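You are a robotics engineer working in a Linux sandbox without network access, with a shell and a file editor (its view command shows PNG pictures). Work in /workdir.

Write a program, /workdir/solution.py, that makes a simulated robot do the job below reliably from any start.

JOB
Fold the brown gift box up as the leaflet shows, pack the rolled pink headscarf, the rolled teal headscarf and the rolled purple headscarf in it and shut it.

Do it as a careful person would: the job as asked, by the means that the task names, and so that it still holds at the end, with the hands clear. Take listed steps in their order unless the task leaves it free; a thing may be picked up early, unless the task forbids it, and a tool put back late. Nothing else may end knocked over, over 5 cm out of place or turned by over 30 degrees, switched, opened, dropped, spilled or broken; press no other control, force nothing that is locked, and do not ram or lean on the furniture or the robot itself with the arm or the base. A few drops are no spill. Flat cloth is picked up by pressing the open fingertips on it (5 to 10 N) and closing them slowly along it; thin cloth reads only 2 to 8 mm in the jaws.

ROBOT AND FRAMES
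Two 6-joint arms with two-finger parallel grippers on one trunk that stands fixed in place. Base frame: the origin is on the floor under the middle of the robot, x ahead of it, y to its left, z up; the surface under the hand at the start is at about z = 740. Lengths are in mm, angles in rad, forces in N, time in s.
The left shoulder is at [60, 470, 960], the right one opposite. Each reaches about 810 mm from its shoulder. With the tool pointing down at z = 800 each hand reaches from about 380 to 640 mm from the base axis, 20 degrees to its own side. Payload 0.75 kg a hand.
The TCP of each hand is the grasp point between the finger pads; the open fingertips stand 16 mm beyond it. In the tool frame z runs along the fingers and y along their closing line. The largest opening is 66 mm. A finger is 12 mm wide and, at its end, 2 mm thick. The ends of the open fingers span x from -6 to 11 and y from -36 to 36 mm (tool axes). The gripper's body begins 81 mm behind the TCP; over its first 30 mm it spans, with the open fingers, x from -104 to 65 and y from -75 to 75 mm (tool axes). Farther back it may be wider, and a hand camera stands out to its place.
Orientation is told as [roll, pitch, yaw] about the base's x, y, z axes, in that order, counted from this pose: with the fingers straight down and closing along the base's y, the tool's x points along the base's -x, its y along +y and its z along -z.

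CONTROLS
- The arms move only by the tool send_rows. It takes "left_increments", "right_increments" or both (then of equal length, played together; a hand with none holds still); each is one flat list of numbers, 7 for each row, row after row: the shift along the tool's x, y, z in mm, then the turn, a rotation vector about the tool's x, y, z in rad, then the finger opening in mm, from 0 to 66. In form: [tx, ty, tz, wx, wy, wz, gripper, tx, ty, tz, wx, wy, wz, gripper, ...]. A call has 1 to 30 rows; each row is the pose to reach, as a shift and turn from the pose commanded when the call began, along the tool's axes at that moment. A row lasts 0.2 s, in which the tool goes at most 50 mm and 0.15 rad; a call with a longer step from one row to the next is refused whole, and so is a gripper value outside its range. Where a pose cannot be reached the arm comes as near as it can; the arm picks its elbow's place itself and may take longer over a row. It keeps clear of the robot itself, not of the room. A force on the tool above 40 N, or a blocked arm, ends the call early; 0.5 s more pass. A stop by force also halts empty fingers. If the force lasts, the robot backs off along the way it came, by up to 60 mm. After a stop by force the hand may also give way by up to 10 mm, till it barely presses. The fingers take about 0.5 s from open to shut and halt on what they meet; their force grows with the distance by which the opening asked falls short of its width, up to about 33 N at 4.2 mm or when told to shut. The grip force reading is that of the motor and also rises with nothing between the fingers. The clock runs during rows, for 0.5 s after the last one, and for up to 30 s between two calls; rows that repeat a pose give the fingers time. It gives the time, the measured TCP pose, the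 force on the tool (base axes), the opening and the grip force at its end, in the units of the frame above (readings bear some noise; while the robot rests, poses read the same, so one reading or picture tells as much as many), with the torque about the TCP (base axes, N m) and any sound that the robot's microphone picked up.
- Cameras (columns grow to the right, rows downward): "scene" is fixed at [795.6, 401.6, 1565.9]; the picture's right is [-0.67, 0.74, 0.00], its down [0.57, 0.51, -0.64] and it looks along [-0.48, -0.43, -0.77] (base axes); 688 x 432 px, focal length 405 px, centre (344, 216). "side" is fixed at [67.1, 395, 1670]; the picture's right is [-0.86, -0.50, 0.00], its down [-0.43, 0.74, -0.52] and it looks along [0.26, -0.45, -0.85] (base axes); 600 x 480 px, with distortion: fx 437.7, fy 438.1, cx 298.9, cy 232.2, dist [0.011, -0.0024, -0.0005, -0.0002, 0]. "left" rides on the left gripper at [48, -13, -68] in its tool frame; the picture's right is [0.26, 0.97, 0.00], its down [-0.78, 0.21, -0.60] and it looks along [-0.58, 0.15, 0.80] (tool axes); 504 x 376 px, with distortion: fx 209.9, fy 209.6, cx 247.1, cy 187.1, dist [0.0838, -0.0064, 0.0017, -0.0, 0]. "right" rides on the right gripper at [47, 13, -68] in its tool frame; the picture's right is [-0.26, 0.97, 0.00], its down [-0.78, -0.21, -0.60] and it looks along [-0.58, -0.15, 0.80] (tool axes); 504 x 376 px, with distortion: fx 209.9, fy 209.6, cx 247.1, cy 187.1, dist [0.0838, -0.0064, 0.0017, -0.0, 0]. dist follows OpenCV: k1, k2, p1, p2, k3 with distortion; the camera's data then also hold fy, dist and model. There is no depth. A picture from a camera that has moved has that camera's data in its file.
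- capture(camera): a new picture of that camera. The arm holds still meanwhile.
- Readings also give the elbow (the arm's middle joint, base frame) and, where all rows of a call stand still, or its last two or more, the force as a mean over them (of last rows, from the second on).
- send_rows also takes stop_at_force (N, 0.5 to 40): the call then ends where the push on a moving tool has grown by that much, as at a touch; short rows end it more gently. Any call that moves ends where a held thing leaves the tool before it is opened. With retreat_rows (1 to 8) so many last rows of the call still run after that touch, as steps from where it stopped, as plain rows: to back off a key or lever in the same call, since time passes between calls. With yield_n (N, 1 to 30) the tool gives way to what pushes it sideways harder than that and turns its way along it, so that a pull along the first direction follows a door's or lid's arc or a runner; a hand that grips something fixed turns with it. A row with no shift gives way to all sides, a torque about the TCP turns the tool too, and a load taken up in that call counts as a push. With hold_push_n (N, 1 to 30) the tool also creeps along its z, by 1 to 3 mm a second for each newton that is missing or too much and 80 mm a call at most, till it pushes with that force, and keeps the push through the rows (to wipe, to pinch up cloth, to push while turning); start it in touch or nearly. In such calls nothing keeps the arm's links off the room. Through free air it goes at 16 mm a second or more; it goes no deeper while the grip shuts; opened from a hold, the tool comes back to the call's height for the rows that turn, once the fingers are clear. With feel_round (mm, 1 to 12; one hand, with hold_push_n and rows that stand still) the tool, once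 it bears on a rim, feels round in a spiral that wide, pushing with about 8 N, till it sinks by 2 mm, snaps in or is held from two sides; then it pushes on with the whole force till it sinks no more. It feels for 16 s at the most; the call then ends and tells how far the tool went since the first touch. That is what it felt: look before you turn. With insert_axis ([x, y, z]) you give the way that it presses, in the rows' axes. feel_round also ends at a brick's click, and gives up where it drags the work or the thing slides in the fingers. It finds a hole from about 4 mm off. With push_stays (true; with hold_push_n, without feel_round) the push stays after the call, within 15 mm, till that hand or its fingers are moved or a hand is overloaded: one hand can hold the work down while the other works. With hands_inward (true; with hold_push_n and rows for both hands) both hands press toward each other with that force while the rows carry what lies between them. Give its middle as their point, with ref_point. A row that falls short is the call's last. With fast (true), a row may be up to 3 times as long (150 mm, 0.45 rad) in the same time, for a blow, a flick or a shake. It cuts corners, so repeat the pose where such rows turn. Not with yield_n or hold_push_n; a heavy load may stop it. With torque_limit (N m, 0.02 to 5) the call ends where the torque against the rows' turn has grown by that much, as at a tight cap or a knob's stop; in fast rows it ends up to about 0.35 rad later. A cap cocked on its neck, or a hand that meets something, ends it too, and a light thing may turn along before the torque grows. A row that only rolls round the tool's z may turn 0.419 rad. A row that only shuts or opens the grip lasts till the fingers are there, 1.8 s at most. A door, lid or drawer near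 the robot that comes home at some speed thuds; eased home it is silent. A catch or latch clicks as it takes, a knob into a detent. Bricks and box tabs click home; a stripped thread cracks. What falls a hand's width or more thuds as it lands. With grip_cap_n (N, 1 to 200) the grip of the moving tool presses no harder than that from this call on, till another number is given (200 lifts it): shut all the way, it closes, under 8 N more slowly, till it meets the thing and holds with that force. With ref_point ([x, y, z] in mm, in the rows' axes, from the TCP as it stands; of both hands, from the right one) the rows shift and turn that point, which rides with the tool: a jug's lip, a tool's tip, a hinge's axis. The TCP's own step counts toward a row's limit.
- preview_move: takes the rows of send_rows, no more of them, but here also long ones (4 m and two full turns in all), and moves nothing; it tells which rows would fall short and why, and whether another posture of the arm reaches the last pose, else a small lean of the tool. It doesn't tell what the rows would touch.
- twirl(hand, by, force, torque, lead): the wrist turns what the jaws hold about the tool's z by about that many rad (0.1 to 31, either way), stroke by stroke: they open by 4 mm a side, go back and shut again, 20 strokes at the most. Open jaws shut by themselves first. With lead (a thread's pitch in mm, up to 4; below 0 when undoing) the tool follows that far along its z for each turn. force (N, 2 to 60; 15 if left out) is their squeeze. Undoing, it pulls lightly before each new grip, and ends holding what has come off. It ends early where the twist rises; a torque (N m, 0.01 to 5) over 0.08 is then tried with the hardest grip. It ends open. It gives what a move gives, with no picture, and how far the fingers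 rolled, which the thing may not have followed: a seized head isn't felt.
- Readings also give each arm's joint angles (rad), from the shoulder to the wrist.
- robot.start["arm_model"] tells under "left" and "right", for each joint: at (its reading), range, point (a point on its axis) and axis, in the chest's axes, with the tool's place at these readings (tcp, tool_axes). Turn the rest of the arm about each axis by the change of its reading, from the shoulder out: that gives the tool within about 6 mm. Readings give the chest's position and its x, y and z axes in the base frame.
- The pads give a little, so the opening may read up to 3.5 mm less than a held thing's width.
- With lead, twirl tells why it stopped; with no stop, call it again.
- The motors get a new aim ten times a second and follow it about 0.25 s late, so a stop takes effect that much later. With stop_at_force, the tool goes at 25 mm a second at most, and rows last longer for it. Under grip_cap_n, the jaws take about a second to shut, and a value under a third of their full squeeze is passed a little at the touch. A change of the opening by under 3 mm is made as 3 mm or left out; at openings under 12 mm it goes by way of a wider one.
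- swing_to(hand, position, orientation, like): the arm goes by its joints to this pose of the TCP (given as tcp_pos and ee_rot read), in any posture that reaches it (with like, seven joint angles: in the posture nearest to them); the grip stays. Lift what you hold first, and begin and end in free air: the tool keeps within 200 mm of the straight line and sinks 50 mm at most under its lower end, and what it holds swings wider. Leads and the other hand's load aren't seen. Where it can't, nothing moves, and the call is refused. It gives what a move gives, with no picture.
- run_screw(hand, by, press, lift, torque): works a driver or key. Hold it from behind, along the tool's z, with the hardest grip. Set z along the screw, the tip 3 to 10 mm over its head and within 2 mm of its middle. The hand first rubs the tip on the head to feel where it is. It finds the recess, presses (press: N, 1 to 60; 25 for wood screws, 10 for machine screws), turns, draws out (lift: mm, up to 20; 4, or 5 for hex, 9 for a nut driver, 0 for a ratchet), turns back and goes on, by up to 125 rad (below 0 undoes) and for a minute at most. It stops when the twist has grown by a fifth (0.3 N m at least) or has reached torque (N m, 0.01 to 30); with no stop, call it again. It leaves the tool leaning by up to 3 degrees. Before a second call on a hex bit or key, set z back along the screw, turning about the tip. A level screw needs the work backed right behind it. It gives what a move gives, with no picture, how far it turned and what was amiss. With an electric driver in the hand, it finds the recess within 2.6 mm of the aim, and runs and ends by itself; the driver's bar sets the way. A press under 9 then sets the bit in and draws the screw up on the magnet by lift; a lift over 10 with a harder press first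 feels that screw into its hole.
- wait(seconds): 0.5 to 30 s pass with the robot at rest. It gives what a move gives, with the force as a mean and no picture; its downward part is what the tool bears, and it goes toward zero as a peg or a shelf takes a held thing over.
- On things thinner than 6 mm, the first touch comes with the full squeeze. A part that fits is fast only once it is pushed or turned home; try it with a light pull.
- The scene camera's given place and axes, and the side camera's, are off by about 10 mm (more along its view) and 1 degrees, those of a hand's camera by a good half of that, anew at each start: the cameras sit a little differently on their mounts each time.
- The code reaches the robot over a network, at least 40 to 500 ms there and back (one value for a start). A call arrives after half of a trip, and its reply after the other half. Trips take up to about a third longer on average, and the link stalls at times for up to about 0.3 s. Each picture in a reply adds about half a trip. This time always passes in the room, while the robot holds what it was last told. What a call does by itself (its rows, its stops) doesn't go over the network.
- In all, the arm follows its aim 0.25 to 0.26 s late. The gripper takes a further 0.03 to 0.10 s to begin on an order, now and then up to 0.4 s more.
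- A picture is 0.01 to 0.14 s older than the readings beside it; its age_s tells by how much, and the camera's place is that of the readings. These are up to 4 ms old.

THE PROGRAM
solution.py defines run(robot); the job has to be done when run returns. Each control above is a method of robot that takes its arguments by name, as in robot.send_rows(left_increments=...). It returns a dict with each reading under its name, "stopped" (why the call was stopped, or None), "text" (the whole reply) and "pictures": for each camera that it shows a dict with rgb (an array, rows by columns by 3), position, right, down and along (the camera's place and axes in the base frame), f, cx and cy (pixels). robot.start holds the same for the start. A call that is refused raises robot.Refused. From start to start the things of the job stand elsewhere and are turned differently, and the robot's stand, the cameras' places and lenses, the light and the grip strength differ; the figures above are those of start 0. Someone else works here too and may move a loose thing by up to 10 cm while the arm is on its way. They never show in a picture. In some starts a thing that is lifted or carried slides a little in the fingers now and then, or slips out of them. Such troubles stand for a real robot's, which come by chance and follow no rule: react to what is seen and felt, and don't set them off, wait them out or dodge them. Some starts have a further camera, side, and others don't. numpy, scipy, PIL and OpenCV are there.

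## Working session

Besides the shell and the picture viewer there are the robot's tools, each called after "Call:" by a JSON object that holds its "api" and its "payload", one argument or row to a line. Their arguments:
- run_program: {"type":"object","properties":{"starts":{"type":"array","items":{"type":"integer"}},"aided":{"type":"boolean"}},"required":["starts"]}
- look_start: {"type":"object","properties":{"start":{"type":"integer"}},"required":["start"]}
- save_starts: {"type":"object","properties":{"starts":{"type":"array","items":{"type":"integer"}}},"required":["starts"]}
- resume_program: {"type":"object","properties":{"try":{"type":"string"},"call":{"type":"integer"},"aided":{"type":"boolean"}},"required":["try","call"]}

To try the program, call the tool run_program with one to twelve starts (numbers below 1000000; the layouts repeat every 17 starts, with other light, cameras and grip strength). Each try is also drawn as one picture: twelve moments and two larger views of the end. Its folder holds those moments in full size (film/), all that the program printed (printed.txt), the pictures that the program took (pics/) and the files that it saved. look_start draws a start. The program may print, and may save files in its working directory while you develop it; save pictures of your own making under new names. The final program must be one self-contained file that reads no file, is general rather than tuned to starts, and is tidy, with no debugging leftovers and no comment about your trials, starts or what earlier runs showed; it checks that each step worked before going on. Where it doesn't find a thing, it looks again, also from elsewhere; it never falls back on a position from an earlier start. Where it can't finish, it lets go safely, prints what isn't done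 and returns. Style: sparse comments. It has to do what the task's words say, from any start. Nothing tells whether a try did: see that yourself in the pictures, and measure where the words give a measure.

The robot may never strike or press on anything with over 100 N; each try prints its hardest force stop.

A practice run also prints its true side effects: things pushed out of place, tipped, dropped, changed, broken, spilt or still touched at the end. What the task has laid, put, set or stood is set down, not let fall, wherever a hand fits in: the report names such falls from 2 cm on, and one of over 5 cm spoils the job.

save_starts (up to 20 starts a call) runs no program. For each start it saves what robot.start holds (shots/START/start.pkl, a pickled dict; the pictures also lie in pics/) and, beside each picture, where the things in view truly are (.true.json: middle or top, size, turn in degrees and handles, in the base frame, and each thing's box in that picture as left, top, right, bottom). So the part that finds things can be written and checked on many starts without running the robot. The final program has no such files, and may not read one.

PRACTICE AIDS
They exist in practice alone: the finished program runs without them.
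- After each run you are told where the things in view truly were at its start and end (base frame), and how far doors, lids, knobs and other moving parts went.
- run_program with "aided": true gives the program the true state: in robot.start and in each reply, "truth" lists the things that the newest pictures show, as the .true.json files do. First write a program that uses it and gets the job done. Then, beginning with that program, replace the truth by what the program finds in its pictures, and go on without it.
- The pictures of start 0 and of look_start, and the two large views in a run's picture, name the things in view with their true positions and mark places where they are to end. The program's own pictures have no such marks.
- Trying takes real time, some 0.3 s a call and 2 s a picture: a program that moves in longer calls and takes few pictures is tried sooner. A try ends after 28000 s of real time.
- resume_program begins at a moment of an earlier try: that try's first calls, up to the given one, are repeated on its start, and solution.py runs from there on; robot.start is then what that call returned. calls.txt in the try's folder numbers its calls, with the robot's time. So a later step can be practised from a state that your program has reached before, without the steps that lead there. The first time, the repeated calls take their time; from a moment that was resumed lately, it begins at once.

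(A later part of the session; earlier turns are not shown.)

View /tmp/m.png

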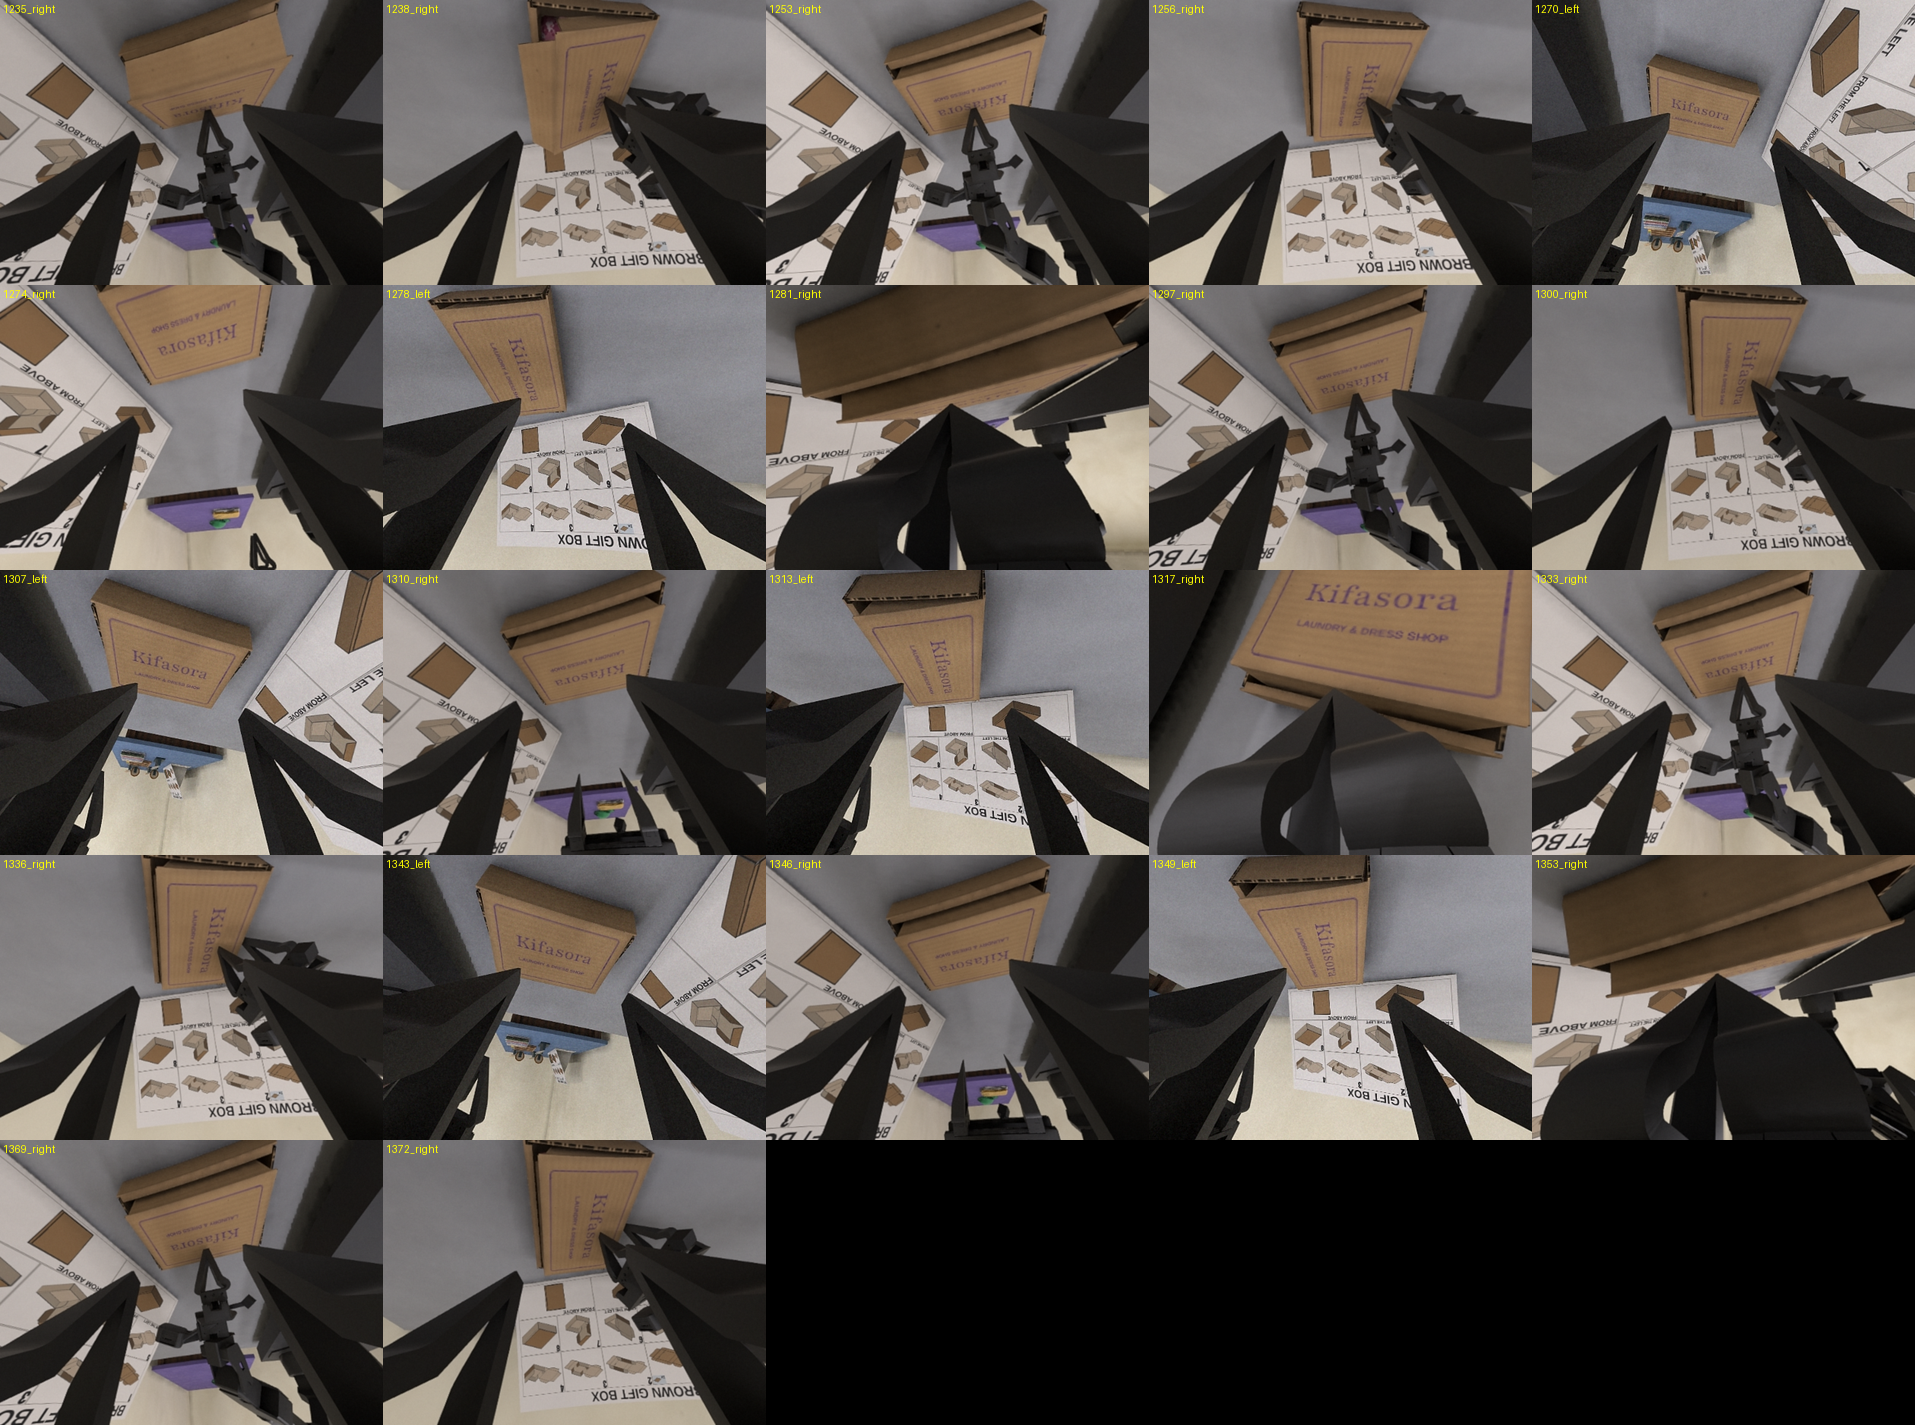

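```bash
cd /workdir; for r in runs/060_* runs/055_*; do echo == $r; sed -n '/MARK s15/,$p' $r/dbg.txt | cut -c1-230; done 2>/dev/null | head -150
```

```text
== runs/060_start44
MARK s15 1102
  1108 close 10 (0, 1) [ 0.  -0.7 -0.7] (0, -1) w0.0/0 g26 F[ 1.9  0.8 16.6] [394.0, -63.0] -1.0  {}
  1118 over w52.0/52 g0 F[-4.3  7.2  6.1] d[ 0.2 -0.2] H[ 4.3  1.3 15.9] [394.0, -63.0] -1.0  {'back': 90.5, 'lid': 60.7, 'back ear+': 90.1, 'back ear-': 90.1}
 L1127 lid 2v 0.61 [ 0.5 -0.5  0.2] {'back': 91, 'lid': 62, 'flap': 47, 'wing+': 78}  err [ 1.8  1.3 -0.5] {'back ear+': (83, 90), 'wing+': (78, 91), 'back ear-': (84, 90)}
  1133 bent w0.0/0 g25 F[ 2.8 -3.  -3.2] d[-2.2 -4.1] H[-0.9  7.   8.2] [395.0, -66.0] -1.0  {'flap': 99.5}
  1138 lowered L[-1.2  4.8  9.5] m1.5 w0.0/0 g25 F[ 1.4 -3.9  0.5] d[ 0.3 -0.8] H[-1.2  4.8  9.5] [395.0, -69.0] -1.0  {'flap': 101.1, 'back': 86.3, 'lid': 81.9}
 L1147 lid 2v 0.57 [ 1.8 -0.8  0.1] {'back': 87, 'lid': 86, 'flap': 89, 'back ear-': 79}  err [ 0.7  0.2 -0.3] {'back ear+': (82, 89), 'wing+': (78, 90), 'back ear-': (79, 89)}
  1153 pressed m3.6 w61.6/63 g2 F[-1.2  2.1  5.2] [395.0, -69.0] -1.0  {'lid': 93.4, 'flap': 86.3}
 L1167 lid 3v 0.63 [ 0.2 -1.5  0.1] {'back': 87, 'lid': 89, 'flap': 88, 'back ear-': 83}  err [ 0.8 -1.  -0.4] {'back ear+': (84, 90), 'wing+': (78, 90), 'back ear-': (83, 90)}
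MARK s16 1168
== runs/060_start47
MARK s15 1134
  1140 close 10 (0, 1) [ 0.  -0.7 -0.7] (0, -1) w0.0/0 g16 F[-0.2  0.  19.5] [395.0, -59.0] -1.0  {}
  1150 over w52.2/52 g0 F[-3.7  7.7  6.6] d[0.2 0.9] H[ 0.1 -4.5 18.9] [395.0, -59.0] -1.0  {'front': 90.5, 'back': 90.5, 'lid': 60.7, 'back ear+': 90.1, 'back ear-': 90.1}
 L1159 lid 2v 0.62 [ 0.7 -1.1  0.3] {'back': 91, 'lid': 63, 'flap': 42, 'wing+': 75}  err [ 1.4 -0.2  0.2] {'back ear+': (84, 90), 'wing+': (75, 93), 'back ear-': (83, 90)}
  1167 bent w0.0/0 g16 F[ 0.5 -4.9 -2.6] d[-4.6 -5.2] H[-1.6  6.8  8.2] [395.0, -63.0] -1.0  {'flap': 102.5, 'lid': 61.8}
  1172 lowered L[-2.   3.1 14. ] m2.6 w0.0/0 g17 F[ 0.2 -6.4 -2.3] d[0.9 0.6] H[-2.   3.1 14. ] [395.0, -65.0] -1.0  {'flap': 101.4, 'back': 86.3, 'lid': 82.2}
 L1181 lid 2v 0.55 [3.6 3.8 0.3] {'back': 87, 'lid': 91, 'flap': 92}  err [ 1.4 -0.6  0.5] {'flap': (92, 86), 'wing+': (75, 92), 'back ear-': (81, 89)}
  1186 pressed m4.8 w62.4/63 g0 F[-2.3  3.3  4. ] [394.0, -62.0] -1.0  {}
 L1200 lid 3v 0.62 [ 0.  -0.3 -0.2] {'back': 87, 'lid': 89, 'flap': 50}  err [ 1.4 -1.   0.3] {'lid': (89, 95), 'flap': (50, 85), 'back ear+': (84, 89), 'wing+': (75, 92), 'back ear-': (84, 89)}
MARK s16 1201
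== runs/060_start49
MARK s15 1079
  1085 close 10 (0, 1) [ 0.  -0.7 -0.7] (0, -1) w0.0/0 g26 F[ 2.3  2.  17. ] [390.0, -77.0] -6.0  {}
  1095 over w52.0/52 g0 F[-6.4  8.4  6.9] d[ 0.1 -0.5] H[-0.1 -3.2 17.4] [390.0, -77.0] -6.0  {'back': 90.6, 'lid': 59.9, 'back ear+': 90.1, 'back ear-': 90.1}
 L1104 lid 2v 0.61 [ 0.4 -1.   0.2] {'back': 91, 'lid': 63, 'flap': 44, 'wing+': 75}  err [ 1.4  1.6 -0.4] {'back ear+': (84, 90), 'wing+': (75, 92), 'back ear-': (83, 90)}
  1114 bent w0.0/0 g25 F[-1.5 -1.4 -3.4] d[ 1.2 -3.2] H[2.2 5.2 5.6] [393.0, -82.0] -4.0  {'flap': 106.8, 'lid': 62.5}
  1120 lowered L[-0.1  4.6 16.7] m4.6 w0.0/0 g25 F[ 0.4 -3.8 -0.2] d[1.7 0.9] H[-0.1  4.6 16.7] [394.0, -84.0] -4.0  {'flap': 101.4, 'back': 86.2, 'lid': 81.7}
 L1129 lid 2v 0.52 [-1.6  2.5  1.8] {'back': 87, 'lid': 90, 'flap': 91}  err [ 1.   1.7 -0.4] {'lid': (90, 95), 'flap': (91, 84), 'back ear+': (84, 90), 'wing+': (75, 91), 'back ear-': (83, 90)}
  1134 pressed m2.9 w61.8/63 g0 F[-2.4  3.   2.8] [391.0, -80.0] -3.0  {}
 L1148 lid 3v 0.63 [ 0.9 -1.4  0.3] {'back': 87, 'lid': 90, 'flap': 50}  err [ 2.4  0.1 -0.3] {'lid': (90, 95), 'flap': (50, 84), 'back ear+': (84, 90), 'wing+': (75, 91), 'back ear-': (84, 90)}
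MARK s16 1149
== runs/060_start50
MARK s15 1327
  1335 close 10 (0, 1) [ 0.  -0.7 -0.7] (0, -1) w0.0/0 g26 F[-0.6 -3.  22.7] [388.0, -71.0] -1.0  {}
  1345 over w51.8/52 g0 F[-7.3 13.2  9.8] d[-0. -0.] H[ 2.1 -4.9 19.8] [388.0, -71.0] -1.0  {'back': 90.6, 'lid': 60.5, 'back ear+': 90.5, 'back ear-': 90.1}
 L1354 lid 2v 0.60 [ 2.  -2.3  0. ] {'back': 91, 'lid': 62, 'flap': 42, 'wing+': 77}  err [ 0.3  1.8 -0.4] {'wing+': (77, 91), 'back ear-': (83, 90)}
  1362 bent w0.0/0 g26 F[ 1.7 -3.4 -1.3] d[-4.5 -4.9] H[-0.9  2.7  5. ] [389.0, -76.0] -2.0  {'flap': 99.6}
  1367 lowered L[0.7 0.3 7.1] m5.7 w0.0/0 g26 F[ 1.1 -2.1 -1.6] d[-0.2  3.3] H[0.7 0.3 7.1] [388.0, -75.0] -2.0  {'flap': 90.9, 'back': 86.8, 'lid': 87.0, 'back ear+': 89.3}
 L1376 lid 2v 0.57 [ 3.   4.4 -0.5] {'back': 87, 'lid': 89, 'flap': 92}  err [ 0.2  1.  -0.5] {'wing+': (77, 90), 'back ear-': (83, 89)}
  1383 pressed m5.9 w62.0/63 g1 F[-2.3  2.2  4.6] [388.0, -75.0] -2.0  {'back': 88.0, 'lid': 92.6, 'back ear-': 90.4, 'back ear+': 90.4, 'flap': 87.2}
 L1397 lid 3v 0.62 [ 0.1 -1.4  0.2] {'back': 87, 'lid': 89, 'flap': 50}  err [ 0.3 -0.3 -0.3] {'flap': (50, 86), 'wing+': (77, 90), 'back ear-': (84, 90)}
MARK s16 1398
== runs/060_start51
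MARK s15 1228
  1235 close 10 (0, 1) [ 0.  -0.7 -0.7] (0, -1) w0.0/0 g23 F[ 0.4  2.3 18.1] [395.0, -65.0] -2.0  {}
  1245 over w52.5/52 g0 F[-4.3  8.5  6.7] d[-0.2 -0.1] H[-0.7 -3.3 21.1] [395.0, -65.0] -2.0  {'back': 90.6, 'lid': 61.1, 'back ear+': 90.1, 'back ear-': 90.1}
 L1254 lid 2v 0.64 [4.  0.2 0.9] {'back': 91, 'lid': 63, 'flap': 43, 'wing+': 74}  err [0.9 0.5 0.5] {'wing+': (74, 93), 'back ear-': (84, 90)}
  1263 bent w0.0/0 g23 F[ 1.4 -2.6 -2.9] d[-4.3 -6. ] H[-1.8  7.8  6.2] [393.0, -70.0] -1.0  {'flap': 105.2}
  1269 lowered L[-0.6  7.2 15. ] m3.9 w0.0/0 g22 F[ 0.9 -4.5 -6.3] d[ 1.8 -1.1] H[-0.6  7.2 15. ] [394.0, -71.0] -1.0  {'flap': 98.1, 'back': 86.8, 'lid': 86.9}
 L1278 lid 2v 0.54 [1.9 5.5 0.2] {'back': 87, 'lid': 92, 'flap': 91}  err [0.4 1.2 0.5] {'flap': (91, 85), 'wing+': (74, 92), 'back ear-': (83, 90)}
  1283 pressed m5.6 w61.8/63 g0 F[-2.2  0.9  2.1] [393.0, -68.0] -1.0  {}
 L1297 lid 3v 0.64 [-1.  -1.2  0.1] {'back': 87, 'lid': 89, 'flap': 88}  err [-0.4 -0.1  0.5] {'lid': (89, 95), 'back ear+': (84, 89), 'wing+': (74, 92), 'back ear-': (84, 89)}
MARK s16 1298
== runs/060_start52
MARK s15 964
  972 close 10 (0, 1) [ 0.  -0.7 -0.7] (0, -1) w0.0/0 g26 F[ 2.7  2.6 16.8] [392.0, -71.0] -3.0  {}
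  982 over w51.9/52 g0 F[-6.2  9.8  7.8] d[-1.1  0.4] H[ 3.9 -2.4 17.5] [392.0, -71.0] -3.0  {'back': 90.6, 'lid': 59.6, 'back ear+': 90.1, 'back ear-': 90.1}
 L991 lid 2v 0.59 [ 1.9 -2.4  0.2] {'back': 90, 'lid': 62, 'flap': 40, 'wing+': 74}  err [-0.4  1.2  0.1] {'back ear+': (84, 90), 'wing+': (74, 90), 'back ear-': (83, 90)}
  1001 bent w0.0/0 g25 F[-0.5 -4.   1.5] d[-4.6 -6.5] H[1.1 2.8 3.5] [391.0, -76.0] -2.0  {'flap': 97.0, 'lid': 63.6}
  1008 lowered L[-7.1 10.  22.4] m7.7 w0.0/0 g25 F[-1.  -4.8 -0.7] d[-1.2 -1.3] H[-7.1 10.  22.4] [390.0, -76.0] -3.0  {'lid': 72.1}
 L1017 lid 2v 0.60 [ 3.8  2.1 -0. ] {'back': 90, 'lid': 73, 'flap': 84, 'wing-': 95}  err [0.1 0.6 0.1] {'flap': (84, 95), 'back ear+': (83, 90), 'wing+': (78, 90), 'back ear-': (82, 90)}
  1023 pressed m16.8 w63.8/63 g5 F[-4.9  8.1 31.5] [393.0, -81.0] -3.0  {}
 L1037 lid 3v 0.66 [  1.4 -30.7   0.6] {'back': 49, 'lid': 43, 'flap': 49, 'wing+': 92}  err [ 0.6 -1.6  0.3] {'flap': (49, 56)}
  confirm 1040 0.03 [-8.  -2.   0.7]
  1044 close 10 (0, 1) [ 0.  -0.7 -0.7] (0, -1) w0.0/0 g26 F[ 1.5  0.7 15.5] [392.0, -106.0] -2.0  {}
  1053 over w52.6/52 g0 F[ 2.1 -0.2  1.2] d[-0.6 -6.3] H[-0.6 -3.2 12.4] [392.0, -106.0] -2.0  {'back': 90.5, 'lid': 63.9, 'back ear+': 90.0, 'back ear-': 90.0}
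 L1062 lid 2v 0.60 [-3.5  5.7  0.5] {'back': 90, 'lid': 64, 'flap': 55, 'wing+': 82}  err [-0.3  1.5  0. ] {'back ear+': (82, 90), 'wing+': (82, 90), 'back ear-': (82, 90)}
  1070 bent w0.0/0 g26 F[-3.  -4.5 -1.5] d[-4.7 -4. ] H[5.9 2.1 3.3] [389.0, -113.0] 0.0  {'flap': 104.5, 'lid': 59.4}
  1076 lowered L[ 1.6  0.8 12.9] m14.9 w0.0/0 g26 F[-0.6 -0.2 -1. ] d[-0.4  2.1] H[ 1.6  0.8 12.9] [388.0, -109.0] -1.0  {'top': 81.7, 'back': 87.6, 'flap': 83.3, 'lid': 95.3}
 L1085 lid 2v 0.53 [3.6 0.4 1.1] {'back': 87, 'lid': 91, 'flap': 92}  err [-0.   1.2  0.2] {'flap': (92, 83), 'back ear+': (81, 89), 'wing+': (82, 90), 'back ear-': (78, 89)}
  1091 pressed m12.6 w62.0/63 g0 F[ 0.  -0.3  1.9] [389.0, -118.0] -1.0  {}
 L1105 lid 3v 0.61 [ 1.4 -6.4 -0.6] {'back': 87, 'lid': 89, 'flap': 48, 'back ear-': 83}  err [ 0.6 -0.3  0.2] {'lid': (89, 95), 'flap': (48, 83), 'back ear+': (83, 89), 'wing+': (82, 90), 'back ear-': (83, 89)}
MARK s16 1106
== runs/055_start19
MARK s15 1022
  1028 close 10 (0, 1) [ 0.  -0.7 -0.7] (0, -1) w0.0/0 g19 F[ 2.1 -0.8 22. ] [396.0, -68.0] -1.0  {}
  1038 over w51.8/52 g0 F[-5.4  9.8  8.3] d[0.5 0.8] H[ 1.9 -2.4 20.8] [396.0, -68.0] -1.0  {'top': 83.7, 'inner': 95.4, 'back': 90.5, 'lid': 59.8, 'back ear+': 90.1, 'back ear-': 90.1}
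 L1047 lid 2v 0.61 [-0.2 -2.5  0.4] {'back': 90, 'lid': 62, 'flap': 42, 'wing+': 78}  err [-0.9  1.5 -0.1] {'back ear+': (83, 90), 'wing+': (78, 89), 'back ear-': (82, 90)}
  1055 bent w0.0/0 g20 F[-2.3 -5.3  0.3] d[-1.8 -3. ] H[3.3 1.9 4.2] [396.0, -72.0] -1.0  {'flap': 101.8, 'lid': 63.1}
  1061 lowered L[ 0.5  2.5 11. ] m2.3 w0.0/0 g19 F[-0.2 -5.6 -1.2] d[-0.8  0. ] H[ 0.5  2.5 11. ] [396.0, -73.0] -1.0  {'flap': 100.2, 'back': 86.4, 'lid': 82.7}
 L1070 lid 2v 0.54 [-1.1  3.3  0.1] {'back': 87, 'lid': 89, 'flap': 91}  err [-1.1  0.5 -0.3] {'back ear+': (82, 89), 'wing+': (78, 89), 'back ear-': (78, 89)}
  1075 pressed m4.7 w63.7/63 g0 F[-1.6  3.3  4.6] [395.0, -70.0] -1.0  {}
 L1089 lid 3v 0.63 [0.7 0.1 0.2] {'back': 87, 'lid': 89, 'flap': 50, 'back ear-': 83}  err [-0.2  1.2 -0.1] {'flap': (50, 87), 'back ear+': (84, 89), 'wing+': (78, 89), 'back ear-': (83, 89)}
MARK s16 1090
== runs/055_start22
MARK s15 1085
  1091 close 10 (0, 1) [ 0.  -0.7 -0.7] (0, -1) w0.0/0 g19 F[-1.  -1.  23.4] [388.0, -71.0] -2.0  {}
shutting the lid: the lid doesn't come over
 L1117 lid 3v 0.66 [ 0.9 -0.3  0.4] {'back': 48, 'lid': 33, 'flap': 45}  err [ 3.7 -1.9 -0.1] 
  1123 close 10 (0, 1) [ 0.  -0.7 -0.7] (0, -1) w0.0/0 g20 F[ 1.7  1.6 21.3] [389.0, -70.0] -2.0 1 {}
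  1130 over w52.5/52 g0 F[-2.3  4.9  3.8] d[-0.7  0.4] H[ 0.7  1.5 21.8] [389.0, -71.0] -2.0  {'back': 90.5, 'lid': 61.4, 'back ear+': 90.0, 'back ear-': 90.0}
 L1139 lid 2v 0.60 [0.9 1.9 0. ] {'back': 90, 'lid': 63, 'flap': 41, 'wing+': 78}  err [ 3.5  0.5 -0.2] {'back ear+': (84, 90), 'wing+': (78, 92), 'back ear-': (82, 90)}
  1146 bent w0.0/0 g19 F[-1.  -2.8 -3.7] d[-0.3 -2. ] H[1.8 5.6 6.1] [389.0, -73.0] -1.0  {'flap': 108.9}
  1151 lowered L[0.8 0.4 9.2] m6.2 w0.0/0 g20 F[ 0.  -3.1 -3.3] d[-0.6  1.9] H[0.8 0.4 9.2] [389.0, -70.0] -1.0  {'back': 87.4, 'flap': 87.0, 'lid': 92.5}
 L1160 lid 2v 0.53 [-1.3  3.8  0.7] {'back': 86, 'lid': 89, 'flap': 92, 'back ear-': 78}  err [ 3.2 -0.3 -0.4] {'lid': (89, 95), 'flap': (92, 85), 'back ear+': (84, 90), 'wing+': (77, 91), 'back ear-': (78, 90)}
  1165 pressed m3.1 w63.6/63 g0 F[-1.4  1.4  2.4] [388.0, -70.0] -2.0  {}
 L1179 lid 3v 0.60 [ 1.2 -3.1  0. ] {'back': 86, 'lid': 90, 'flap': 50, 'back ear-': 82}  err [ 3.8 -1.7 -0. ] {'lid': (90, 95), 'flap': (50, 85), 'back ear+': (84, 90), 'wing+': (77, 91), 'back ear-': (82, 89)}
MARK s16 1180
== runs/055_start26
MARK s15 1297
  1304 close 10 (0, 1) [ 0.  -0.7 -0.7] (0, -1) w0.0/0 g19 F[ 0.4 -1.  20. ] [386.0, -65.0] -1.0  {}
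shutting the lid: the lid doesn't come over
 L1331 lid 3v 0.60 [0.4 0.1 0.3] {'back': 48, 'lid': 33, 'flap': 42}  err [0.5 0.  0.2] 
  1338 close 10 (0, 1) [ 0.  -0.7 -0.7] (0, -1) w0.0/0 g19 F[-1.4 -0.7 20.5] [387.0, -64.0] -1.0  {'front ear-': 90.5, 'front ear+': 90.5}
  1346 over w53.0/52 g0 F[0.2 3.2 4.1] d[-0.3 -1. ] H[ 1.  -2.9 18.5] [387.0, -64.0] -1.0  {'lid': 61.9, 'back': 90.5, 'back ear+': 90.0, 'front ear+': 89.6, 'back ear-': 90.0}
 L1355 lid 2v 0.62 [1.1 1.6 0.2] {'back': 91, 'lid': 62, 'flap': 39, 'wing+': 75}  err [0.8 0.1 0.1] {'back ear+': (82, 90), 'wing+': (75, 90), 'back ear-': (83, 90)}
  1364 bent w0.0/0 g19 F[ 0.1 -4.4 -2.1] d[-10.  -6.] H[-1.1  5.2  7. ] [377.0, -70.0] -2.0  {'flap': 103.0}
  1370 lowered L[ 1.3 -0.9  7.7] m14.2 w0.0/0 g18 F[-1.4 -1.2 -0.9] d[-0.3  3.2] H[ 1.3 -0.9  7.7] [378.0, -66.0] -2.0  {'back': 87.6, 'flap': 84.4, 'lid': 95.3}
 L1379 lid 2v 0.56 [ 1.3  4.9 -1. ] {'back': 87, 'lid': 92, 'flap': 91}  err [0.6 0.5 0.1] {'flap': (91, 84), 'back ear+': (82, 90), 'wing+': (75, 90), 'back ear-': (83, 90)}
  1384 pressed m5.3 w63.6/63 g0 F[-0.3 -0.7  1. ] [378.0, -66.0] -2.0  {}
 L1398 lid 3v 0.61 [-0.4 -0.3  0.2] {'back': 87, 'lid': 89, 'flap': 88}  err [0.1 0.2 0.2] {'lid': (89, 95), 'back ear+': (84, 90), 'wing+': (75, 90), 'back ear-': (84, 89)}
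MARK s16 1399
== runs/055_start28
MARK s15 1071
  1077 close 10 (0, 1) [ 0.  -0.7 -0.7] (0, -1) w0.0/0 g26 F[ 3.3  0.8 18.1] [393.0, -72.0] -1.0  {}
shutting the lid: the lid doesn't come over
 L1103 lid 3v 0.64 [0.  0.4 0.4] {'back': 48, 'lid': 33, 'flap': 44, 'wing+': 96}  err [ 0.5  0.9 -0.4] 
  1111 close 10 (0, 1) [ 0.  -0.7 -0.7] (0, -1) w0.0/0 g26 F[ 0.6  0.7 22.2] [394.0, -71.0] -1.0  {}
  1118 over w52.5/52 g2 F[-3.   5.5  4.5] d[ 0.6 -0.2] H[ 0.6  2.3 20.5] [394.0, -71.0] -1.0  {'lid': 61.0, 'back': 90.5, 'back ear+': 90.0, 'back ear-': 90.0}
 L1127 lid 2v 0.57 [0.5 1.  0.3] {'back': 91, 'lid': 61, 'flap': 41, 'wing+': 77}  err [ 0.6  1.7 -0.3] {'back ear+': (82, 90), 'wing+': (77, 92), 'back ear-': (83, 90)}
  1134 bent w0.0/0 g26 F[-1.1 -4.4 -0.2] d[-3.  -3.8] H[0.8 2.2 2.9] [391.0, -76.0] -1.0  {'flap': 101.3}
  1139 lowered L[-0.6  4.4  9.1] m1.6 w0.0/0 g26 F[-2.2 -6.7  0.5] d[0.9 1.6] H[-0.6  4.4  9.1] [392.0, -77.0] -1.0  {'flap': 100.0, 'back': 86.5, 'lid': 82.8}
 L1148 lid 2v 0.60 [ 0.4 -1.5 -0.3] {'back': 87, 'lid': 85, 'flap': 91, 'back ear-': 78}  err [ 0.6  1.4 -0.6] {'back ear+': (80, 89), 'wing+': (77, 91), 'back ear-': (78, 89)}
  1154 pressed m3.2 w62.6/63 g3 F[ 0.2 -0.4  7.2] [392.0, -76.0] -1.0  {'lid': 93.5, 'flap': 86.2}
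 L1168 lid 3v 0.62 [ 0.4 -1.   0.1] {'back': 86, 'lid': 90, 'flap': 50, 'back ear-': 83}  err [ 1.2 -0.2 -0.5] {'flap': (50, 86), 'back ear+': (82, 90), 'wing+': (77, 91), 'back ear-': (83, 90)}
MARK s16 1169
== runs/055_start29
MARK s15 1462
  1469 close 10 (0, 1) [ 0.  -0.7 -0.7] (0, 1) w0.0/0 g26 F[ 2.4  2.3 19.4] [379.0, -81.0] -7.0  {}
shutting the lid: the lid doesn't come over
 L1496 lid 3v 0.67 [-1.2 -0.5  0.2] {'back': 48, 'lid': 32, 'flap': 48}  err [-0.1  0.7 -0.1] 
  1502 close 10 (0, 1) [ 0.  -0.7 -0.7] (0, 1) w0.0/0 g26 F[-1.8 -2.6 16.4] [378.0, -81.0] -7.0  {}
  1509 over w52.9/52 g0 F[-2.3  2.5  3. ] d[1.8 1. ] H[-1.9 -2.3 16.2] [378.0, -80.0] -7.0  {'front': 90.5, 'back': 90.5, 'lid': 61.1, 'front ear-': 90.8, 'front ear+': 90.8, 'back ear+': 90.0, 'back ear-': 90.0}
 L1518 lid 2v 0.58 [-0.9  0.   0.1] {'back': 90, 'lid': 62, 'flap': 44, 'wing+': 82}  err [ 0.8  1.1 -0.2] {'back ear+': (84, 90), 'wing+': (82, 91), 'back ear-': (83, 90)}
  1524 bent w0.0/0 g26 F[-2.2 -4.9  0.8] d[-1.3 -1. ] H[1.9 2.3 2.2] [378.0, -80.0] -7.0  {'flap': 101.5, 'lid': 65.3}
  1529 lowered L[-1.1  3.2  7.4] m1.9 w0.0/0 g26 F[-1.6 -5.2 -0.2] d[ 0.6 -0.3] H[-1.1  3.2  7.4] [380.0, -82.0] -7.0  {'flap': 100.4, 'back': 86.5, 'lid': 83.3}
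 L1538 lid 2v 0.55 [ 2.4 -0.4 -0.3] {'back': 87, 'lid': 85, 'flap': 104, 'wing+': 62, 'wing-': 96}  err [ 0.4  1.2 -0.1] {'flap': (104, 91), 'back ear+': (84, 89), 'wing+': (62, 91), 'back ear-': (80, 89), 'wing-': (96, 90)}
  1544 pressed m2.4 w62.8/63 g1 F[0.5 0.5 5.4] [380.0, -82.0] -7.0  {'lid': 92.6, 'flap': 87.1}
 L1558 lid 3v 0.65 [-2.  -1.2 -0.1] {'back': 81, 'lid': 96, 'flap': 50}  err [-1.2 -0.8 -0.3] {'back': (81, 87), 'flap': (50, 87), 'back ear+': (84, 90), 'wing+': (63, 90), 'back ear-': (83, 90), 'wing-': (98, 90)}
MARK s16 1559
== runs/055_start31
MARK s15 1291
  1298 close 10 (0, 1) [ 0.  -0.7 -0.7] (0, -1) w0.0/0 g25 F[ 1.9  2.4 18.4] [343.0, -100.0] -8.0  {}
shutting the lid: the lid doesn't come over
 L1325 lid 3v 0.64 [ 0.2 -0.4  0.5] {'back': 48, 'lid': 33, 'flap': 48}  err [0.7 0.  0.6] 
  1332 close 10 (0, 1) [ 0.  -0.7 -0.7] (0, -1) w0.0/0 g26 F[ 2.   2.1 19.4] [343.0, -99.0] -8.0 1 {}
  1339 over w52.1/52 g1 F[-2.5  3.6  3.6] d[-0.4  0.1] H[ 2.6  4.1 15.4] [343.0, -100.0] -8.0  {'lid': 59.9, 'back': 90.5, 'back ear+': 90.0, 'back ear-': 90.0}
 L1348 lid 2v 0.57 [ 0.   1.  -0.2] {'back': 90, 'lid': 61, 'flap': 41}  err [ 0.1  1.1 -0.1] {'back ear+': (84, 90), 'back ear-': (83, 90)}
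```

```bash
cd /workdir; cat dev/lg.sh; for a in "055_start28 1078 1090" "055_start26 1305 1317" "060_start50 1336 1347" "060_start52 991 1026"; do set -- $a; echo == $1; awk -v a=$2 -v b=$3 '$1>=a && $1<=b' runs/$1/log.txt | cut -c1-175; done
```

```text
#!/bin/bash
# lg.sh RUN from to [l|r]
f=/workdir/runs/$1/log.txt
case $4 in
r) awk -v a=$2 -v b=$3 '$1>=a && $1<=b' $f | sed -E 's/ t[0-9]+ l tip\[[^]]*\] m\S* o\S* (F\[[^]]*\])[^|]*\| / \1 /; s/ q5=\S*//; s/ +/ /g' | cut -c1-130;;
l) awk -v a=$2 -v b=$3 '$1>=a && $1<=b' $f | sed -E 's/ t[0-9]+//; s/ q5=\S* \| r tip\[[^]]*\] m\S* o\S* (F\[[^]]*\]) w\S* g\S* q5=\S*/ R\1/; s/ +/ /g' | cut -c1-130;;
*) awk -v a=$2 -v b=$3 '$1>=a && $1<=b' $f | sed -E 's/ t[0-9]+//; s/ q5=\S*//g; s/ +/ /g' | cut -c1-170;;
esac
== 055_start28
1078 t2024 l tip[401.4 203.4 826.8] m260.5 o3 F[ 0.6 -0.7  1. ] w7.0 g0 q5=0.90 | r tip[ 394.3 -131.8  797. ] m1.5 o23 F[ 4.   2.2 20.2] w0.0 g26 q5=0.76 
1079 t2026 l tip[397.  153.3 825.4] m47.5 o10 F[-2.6  1.5  1.3] w7.0 g0 q5=0.84 | r tip[ 394.3 -131.8  797. ] m1.5 o23 F[ 2.9  2.4 20. ] w0.0 g26 q5=0.76 
1080 t2028 l tip[397.4 125.  860.8] m45.9 o21 F[ 0.2  1.7 -0.5] w6.7 g0 q5=0.80 | r tip[ 394.3 -131.8  797. ] m1.6 o25 F[ 5.4  1.9 20. ] w0.0 g26 q5=0.76 
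1081 t2030 l tip[396.6  74.5 890. ] m58.0 o12 F[-2.1  2.9  0. ] w6.7 g0 q5=0.74 | r tip[ 394.2 -131.9  797. ] m1.4 o22 F[ 3.7  0.8 17.5] w0.0 g26 q5=0.76 
1082 t2031 l tip[393.8  17.2 897.2] m56.8 o13 F[-2.4  3.5  1. ] w6.7 g0 q5=0.69 | r tip[ 393.8 -131.8  796.9] m1.1 o24 F[ 5.2  0.9 19.1] w0.0 g26 q5=0.76 
1083 t2032 l tip[395.2  -7.3 887.3] m26.6 o14 F[-2.9  4.7 -0.4] w6.7 g0 q5=0.67 | r tip[ 393.6 -132.   796.8] m0.8 o24 F[ 5.5  0.3 18.6] w0.0 g25 q5=0.76 
1084 t2034 l tip[396.1  -3.8 832. ] m58.4 o7 F[0.4 0.5 2.7] w65.8 g0 q5=0.61 | r tip[ 393.8 -132.1  796.7] m1.0 o25 F[ 5.5  0.6 19.8] w0.0 g26 q5=0.76 
1085 t2035 l tip[396.3  -5.5 807. ] m24.9 o9 F[-1.8  2.9  3.9] w66.1 g1 q5=0.62 | r tip[ 393.9 -131.9  796.8] m1.2 o22 F[ 2.8  0.7 18.8] w0.0 g26 q5=0.76 
1086 t2037 l tip[396.2 -12.9 799.3] m10.1 o12 F[-5.9 12.9 10.1] w52.2 g0 q5=0.65 | r tip[ 394.5 -132.6  796.7] m1.9 o24 F[ 4.1 -0.5 17.8] w0.0 g26 q5=0.76 
1087 t2038 l tip[395.5 -12.4 799. ] m0.9 o1 F[-1.9  4.5  7.2] w53.1 g1 q5=0.65 | r tip[ 394.3 -132.8  796.6] m1.8 o23 F[ 4.2  0.2 17.8] w0.0 g26 q5=0.76 
1088 t2039 l tip[395.4 -12.7 799.1] m0.9 o1 F[-2.7  3.8  8.2] w53.1 g0 q5=0.65 | r tip[ 394.6 -132.3  796.7] m0.6 o1 F[-1.1 -3.   7.6] w0.0 g26 q5=0.76 
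1089 t2040 l tip[395.1 -12.  799.7] m1.6 o15 F[-1.7  1.4  2. ] w52.8 g0 q5=0.66 | r tip[ 394.3 -132.2  796.9] m0.7 o1 F[-1.6 -2.   7.2] w0.0 g26 q5=0.76 
1090 t2042 l tip[396.6   7.3 859.2] m63.7 o21 F[ 2.9 -2.7 -1. ] w52.8 g0 q5=0.77 | r tip[ 394.3 -132.2  796.9] m0.7 o1 F[-1.4 -2.   7.7] w0.0 g26 q5=0.76 
== 055_start26
1305 t2273 l tip[395.3 206.9 824.8] m259.5 o4 F[ 0.3 -0.1  1. ] w5.7 g0 q5=0.93 | r tip[ 390.3 -128.9  797. ] m1.1 o20 F[ 0.2 -1.8 20.2] w0.0 g19 q5=0.76 
1306 t2275 l tip[393.8 158.5 824.9] m46.1 o10 F[-2.6  0.8  0.7] w5.7 g0 q5=0.86 | r tip[ 390.3 -128.9  797. ] m1.1 o20 F[ 1.1 -1.  20.6] w0.0 g19 q5=0.76 
1307 t2276 l tip[393.3 129.7 863. ] m46.3 o19 F[-0.6  0.5 -1.8] w5.5 g0 q5=0.82 | r tip[ 390.3 -129.6  796.6] m1.8 o23 F[ 4.9 -0.3 18.3] w0.0 g19 q5=0.76 
1308 t2278 l tip[392.1  77.5 889.2] m58.4 o11 F[-2.3  2.3  1. ] w5.5 g0 q5=0.76 | r tip[ 390.2 -129.8  796.4] m1.9 o20 F[ 1.8 -0.4 19.3] w0.0 g19 q5=0.76 
1309 t2279 l tip[390.4  20.6 895.6] m56.4 o13 F[-3.2  3.4  1.1] w5.5 g0 q5=0.70 | r tip[ 390.  -129.1  796.4] m1.3 o22 F[ 2.2 -3.1 19.6] w0.0 g19 q5=0.76 
1310 t2280 l tip[390.2  -4.5 885.5] m28.2 o14 F[-1.3  4.2  0.8] w5.5 g0 q5=0.68 | r tip[ 390.3 -129.3  796.2] m1.6 o24 F[ 2.1 -2.1 20.1] w0.0 g19 q5=0.76 
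1311 t2281 l tip[392.7   0.2 829.1] m61.4 o8 F[-0.2  1.4  3.1] w66.0 g1 q5=0.63 | r tip[ 389.8 -128.6  796.9] m0.8 o22 F[ 2.5 -2.3 19.3] w0.0 g19 q5=0.76 
1312 t2283 l tip[392.9  -0.6 806.6] m25.2 o9 F[-2.3  3.8  3.6] w66.0 g1 q5=0.64 | r tip[ 389.5 -128.8  796. ] m1.1 o19 F[ 1.3 -2.6 18.5] w0.0 g19 q5=0.76 
1313 t2284 l tip[392.7  -8.4 797.7] m11.1 o13 F[-4.4  9.7  6.7] w52.6 g0 q5=0.66 | r tip[ 390.2 -129.5  796. ] m1.7 o23 F[ 2.6 -3.4 19.4] w0.0 g19 q5=0.76 
1314 t2285 l tip[392.8  -8.8 798.6] m4.0 o14 F[-7.8 14.1  9.1] w51.9 g0 q5=0.66 | r tip[ 390.1 -129.3  796.1] m1.7 o29 F[ 4.2 -6.9 17.7] w0.0 g19 q5=0.76 
1315 t2286 l tip[393.2  -7.5 797.2] m1.9 o2 F[-2.1  4.4  8.1] w52.8 g0 q5=0.67 | r tip[ 389.9 -129.4  796. ] m1.8 o29 F[ 4.3 -6.9 18.7] w0.0 g19 q5=0.76 
1316 t2287 l tip[392.7  -7.6 797.3] m1.8 o2 F[-0.6  2.2  6.5] w53.0 g1 q5=0.67 | r tip[ 390.1 -128.8  796.6] m0.9 o1 F[-0.7 -3.4  7.1] w0.0 g19 q5=0.76 
1317 t2288 l tip[392.8  -7.2 798. ] m1.7 o14 F[-1.4  3.4  1.7] w52.8 g0 q5=0.68 | r tip[ 390.  -128.5  796.9] m1.4 o1 F[-0.4 -2.8  7.1] w0.0 g19 q5=0.76 
== 060_start50
1336 t2473 l tip[400.6 194.3 823.7] m273.2 o3 F[0.7 0.3 0.4] w6.2 g0 q5=0.90 | r tip[ 385.6 -142.4  795.8] m1.8 o21 F[-0.5 -1.8 22. ] w0.0 g26 q5=0.77 
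1337 t2475 l tip[397.8 143.6 822.9] m47.6 o8 F[-1.7  1.5  1.9] w6.2 g0 q5=0.84 | r tip[ 386.3 -142.1  796.3] m1.1 o21 F[-1.9 -2.2 23.2] w0.0 g26 q5=0.77 
1338 t2476 l tip[396.3 118.  859.8] m44.8 o19 F[ 1.5  0.7 -2.1] w6.2 g0 q5=0.80 | r tip[ 386.3 -142.1  796.3] m1.1 o23 F[ 0.  -1.9 22.6] w0.0 g26 q5=0.77 
1339 t2478 l tip[393.9  65.4 890.7] m59.5 o10 F[-2.   1.9  0.5] w6.2 g0 q5=0.73 | r tip[ 386.1 -142.2  796.1] m1.3 o20 F[-1.7 -0.9 20.9] w0.0 g26 q5=0.77 
1340 t2479 l tip[390.6   6.7 895.4] m58.3 o12 F[-2.3  2.9  0.5] w6.2 g0 q5=0.68 | r tip[ 385.8 -142.3  796. ] m1.6 o23 F[ 1.8 -1.  20.9] w0.0 g25 q5=0.77 
1341 t2480 l tip[391.  -18.  887.1] m27.9 o13 F[-2.   3.9  0.6] w6.2 g0 q5=0.65 | r tip[ 385.8 -142.3  796. ] m1.6 o23 F[ 2.6 -0.7 20.4] w0.0 g26 q5=0.77 
1342 t2482 l tip[394.9 -11.7 832.1] m58.5 o9 F[0.  0.9 2.2] w66.0 g0 q5=0.60 | r tip[ 385.8 -142.3  796. ] m1.6 o23 F[ 1.7 -2.9 21.3] w0.0 g25 q5=0.77 
1343 t2483 l tip[391.1 -15.5 805.1] m26.8 o9 F[-2.   3.7  3.4] w66.0 g0 q5=0.61 | r tip[ 386.1 -142.5  795.8] m1.4 o21 F[-0.5 -0.7 20.6] w0.0 g26 q5=0.77 
1344 t2485 l tip[390.9 -23.3 798.8] m10.9 o12 F[-7.3 13.2  9.8] w51.8 g0 q5=0.65 | r tip[ 386.  -142.6  796.3] m1.2 o23 F[ 2.1 -4.9 19.8] w0.0 g26 q5=0.77 
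1346 t2486 l tip[391.6 -25.2 798.9] m1.8 o11 F[-3.5  7.   7.3] w52.2 g0 q5=0.65 | r tip[ 386.8 -144.1  796.9] m1.9 o11 F[-0.3 -2.6 -1.5] w0.0 g26 q5=0.77 
1347 t2487 l tip[392.  -25.6 798.4] m1.6 o11 F[-2.6  6.5  7.5] w52.2 g0 q5=0.65 | r tip[ 387.6 -145.2  801.2] m5.8 o16 F[ 1.4 -1.  -3.3] w0.0 g26 q5=0.77 
== 060_start52
992 t1835 l tip[396.5 -23.1 798. ] m3.3 o10 F[0.3 2.3 2.5] w52.4 g0 q5=0.70 | r tip[ 389.3 -180.7  833. ] m161.7 o7 F[0.5 0.5 1.4] w0.0 g26 q5=0.71 
993 t1836 l tip[396.5 -23.1 798. ] m3.3 o10 F[-1.2  2.   2.8] w52.4 g0 q5=0.70 | r tip[ 385.1 -180.2  831.9] m2.9 o1 F[-0.1  0.1 -0.2] w0.0 g26 q5=0.72 
994 t1837 l tip[396.5 -23.1 798. ] m3.3 o10 F[0.4 1.4 1.8] w52.4 g0 q5=0.70 | r tip[ 388.9 -184.4  832. ] m3.1 o4 F[-1.1  0.1 -0.3] w0.0 g25 q5=0.72 
995 t1838 l tip[396.5 -23.1 798. ] m3.3 o10 F[0.7 1.7 2.4] w52.4 g0 q5=0.70 | r tip[ 386.9 -179.5  832.1] m2.5 o2 F[ 0.4 -0.7 -1. ] w0.0 g25 q5=0.71 
996 t1839 l tip[396.5 -23.1 798. ] m3.3 o10 F[-0.5  2.2  2.3] w52.4 g0 q5=0.70 | r tip[ 387.5 -185.   831.8] m3.1 o3 F[-1.4  0.  -0.1] w0.0 g25 q5=0.73 
997 t1840 l tip[395.5 -25.2 798.2] m3.8 o13 F[1.4 1.3 3. ] w52.4 g0 q5=0.69 | r tip[ 388.3 -160.2  818. ] m26.0 o6 F[-2.6 -3.7  0.2] w0.0 g26 q5=0.70 
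998 t1842 l tip[394.  -27.1 798.8] m5.2 o18 F[2.1 2.  2.5] w52.1 g0 q5=0.69 | r tip[ 388.3 -154.1  807.1] m13.3 o7 F[-3.  -3.9  0.9] w0.0 g26 q5=0.66 
999 t1843 l tip[392.8 -28.8 799. ] m6.9 o18 F[2.5 1.  2.8] w52.1 g0 q5=0.69 | r tip[ 389.5 -145.1  798.6] m12.0 o8 F[-2.8 -4.6  1.8] w0.0 g25 q5=0.64 
1000 t1844 l tip[392.4 -28.3 798.3] m6.3 o18 F[1.1 2.8 3.5] w52.1 g0 q5=0.69 | r tip[ 388.8 -141.8  796.5] m3.4 o9 F[-0.5 -4.   1.5] w0.0 g25 q5=0.62 
1002 t1845 l tip[391.2 -28.6 797.9] m6.8 o10 F[-3.4  4.9  4.7] w52.6 g1 q5=0.69 | r tip[ 387.7 -142.7  795.7] m3.0 o8 F[-1.6 -3.5  0.3] w0.0 g25 q5=0.63 
1003 t1846 l tip[391.6 -28.7 796.4] m6.4 o16 F[-3.5  6.6  9.6] w55.4 g0 q5=0.69 | r tip[ 387.3 -143.5  793.8] m4.1 o8 F[-0.1 -4.5 -1.8] w0.0 g26 q5=0.63 
1004 t1847 l tip[390.8 -29.8 791.6] m7.0 o21 F[-2.8  3.7 10.3] w56.1 g2 q5=0.68 | r tip[ 386.8 -143.9  793.2] m4.6 o8 F[-1.4 -3.6 -3.1] w0.0 g26 q5=0.63 
1005 t1848 l tip[391.4 -29.  789. ] m5.8 o27 F[-3.7  7.9 16.2] w59.8 g2 q5=0.68 | r tip[ 387.2 -143.7  793.5] m4.3 o8 F[-0.8 -3.9  0. ] w0.0 g25 q5=0.63 
1006 t1850 l tip[391.3 -29.2 789.1] m7.2 o33 F[-3.6  8.9 19.1] w59.6 g2 q5=0.68 | r tip[ 387.2 -143.7  793.5] m4.3 o8 F[-1.1 -4.7 -0.3] w0.0 g26 q5=0.63 
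1007 t1851 l tip[391.1 -29.7 789.3] m7.7 o38 F[-7.1 10.  22.4] w60.1 g3 q5=0.68 | r tip[ 387.2 -143.7  793.5] m4.3 o8 F[-1.  -4.8 -0.7] w0.0 g25 q5=0.63 
1009 t1853 l tip[391.1 -29.3 788.6] m7.0 o38 F[-4.8  9.1 20.1] w60.1 g3 q5=0.68 | r tip[ 390.  -151.6  795.8] m8.9 o5 F[ 2.4  1.3 -2.2] w0.0 g25 q5=0.63 
1010 t1854 l tip[391.8 -29.7 789.2] m7.5 o19 F[-4.4  6.7 11.5] w59.6 g2 q5=0.69 | r tip[ 390.  -151.6  795.8] m4.3 o5 F[ 1.7  1.3 -1.5] w0.0 g26 q5=0.63 
1011 t1856 l tip[391.5 -30.4 789.1] m8.1 o19 F[-2.8  5.1 12.2] w59.4 g1 q5=0.69 | r tip[ 386.8 -200.9  826. ] m56.9 o5 F[ 2.7  1.1 -1.7] w0.0 g26 q5=0.70 
1012 t1861 l tip[391.5 -30.4 789.1] m8.1 o19 F[-3.3  4.7 11.6] w59.4 g2 q5=0.69 | r tip[ 398.4 -168.9  935.3] m141.8 o10 F[ 0.6  0.3 -2.6] w65.6 g0 q5=1.12 
1013 t1862 l tip[391.9 -30.5 789.2] m8.1 o19 F[-3.1  4.4 12.4] w59.4 g1 q5=0.68 | r tip[ 398.7 -167.5  935.2] m1.7 o5 F[-2.8 -2.4 -1.2] w65.6 g0 q5=1.12 
1015 t1866 l tip[392.4 -31.  789.9] m8.8 o20 F[-3.4  4.3 10.3] w59.6 g2 q5=0.68 | r tip[ 309.2 -116.3  938.2] m112.1 o3 F[2.7 3.5 0. ] w65.6 g0 q5=1.04 
1016 t1867 l tip[392.4 -31.  789.9] m8.8 o20 F[-3.3  3.6 10.5] w59.6 g1 q5=0.68 | r tip[ 308.6 -120.1  934. ] m1.8 o6 F[-0.1 -0.8  0.8] w65.6 g0 q5=1.04 
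1018 t1872 l tip[393.5 -32.3 789.7] m9.8 o16 F[-0.4  2.9  7.9] w59.4 g0 q5=0.68 | r tip[ 308.5 -120.4  932.9] m3.0 o5 F[-0.3  0.1  1.5] w65.6 g0 q5=1.04 
1019 t1873 l tip[393.6 -33.  788. ] m11.4 o29 F[-2.3  3.8 16.2] w62.9 g2 q5=0.67 | r tip[ 308.5 -120.4  932.9] m3.0 o5 F[ 0.  -0.2  0.6] w65.6 g0 q5=1.04 
1020 t1874 l tip[393.5 -33.1 788.1] m14.3 o47 F[-2.4  6.2 21.7] w63.4 g4 q5=0.67 | r tip[ 308.5 -120.4  932.9] m3.0 o5 F[-0.4  0.2  1.5] w65.6 g0 q5=1.04 
1021 t1875 l tip[393.6 -33.1 787.1] m16.8 o66 F[-4.9  8.1 31.5] w63.8 g5 q5=0.67 | r tip[ 308.8 -121.5  932.2] m4.1 o4 F[-1.   0.1  0.4] w65.6 g0 q5=1.04 
1024 t1877 l tip[393.5 -33.1 788.1] m1.0 o2 F[-1.7  3.4  3.2] w62.5 g0 q5=0.67 | r tip[ 308.8 -121.5  932.2] m4.1 o4 F[-0.8 -0.6  1.2] w65.6 g0 q5=1.04 
1025 t1878 l tip[392.9 -31.1 813.5] m26.7 o17 F[ 0.6  0.1 -2.3] w62.3 g0 q5=0.72 | r tip[ 308.8 -121.5  932.2] m4.1 o4 F[-0.6 -0.2  1.3] w65.6 g0 q5=1.04 
1026 t1880 l tip[397.9  28.2 844.7] m67.0 o7 F[ 2.6 -1.7 -1.7] w62.3 g0 q5=0.74 | r tip[ 308.8 -121.5  932.2] m4.1 o4 F[-0.4  0.7 -0.2] w65.6 g0 q5=1.04 
```

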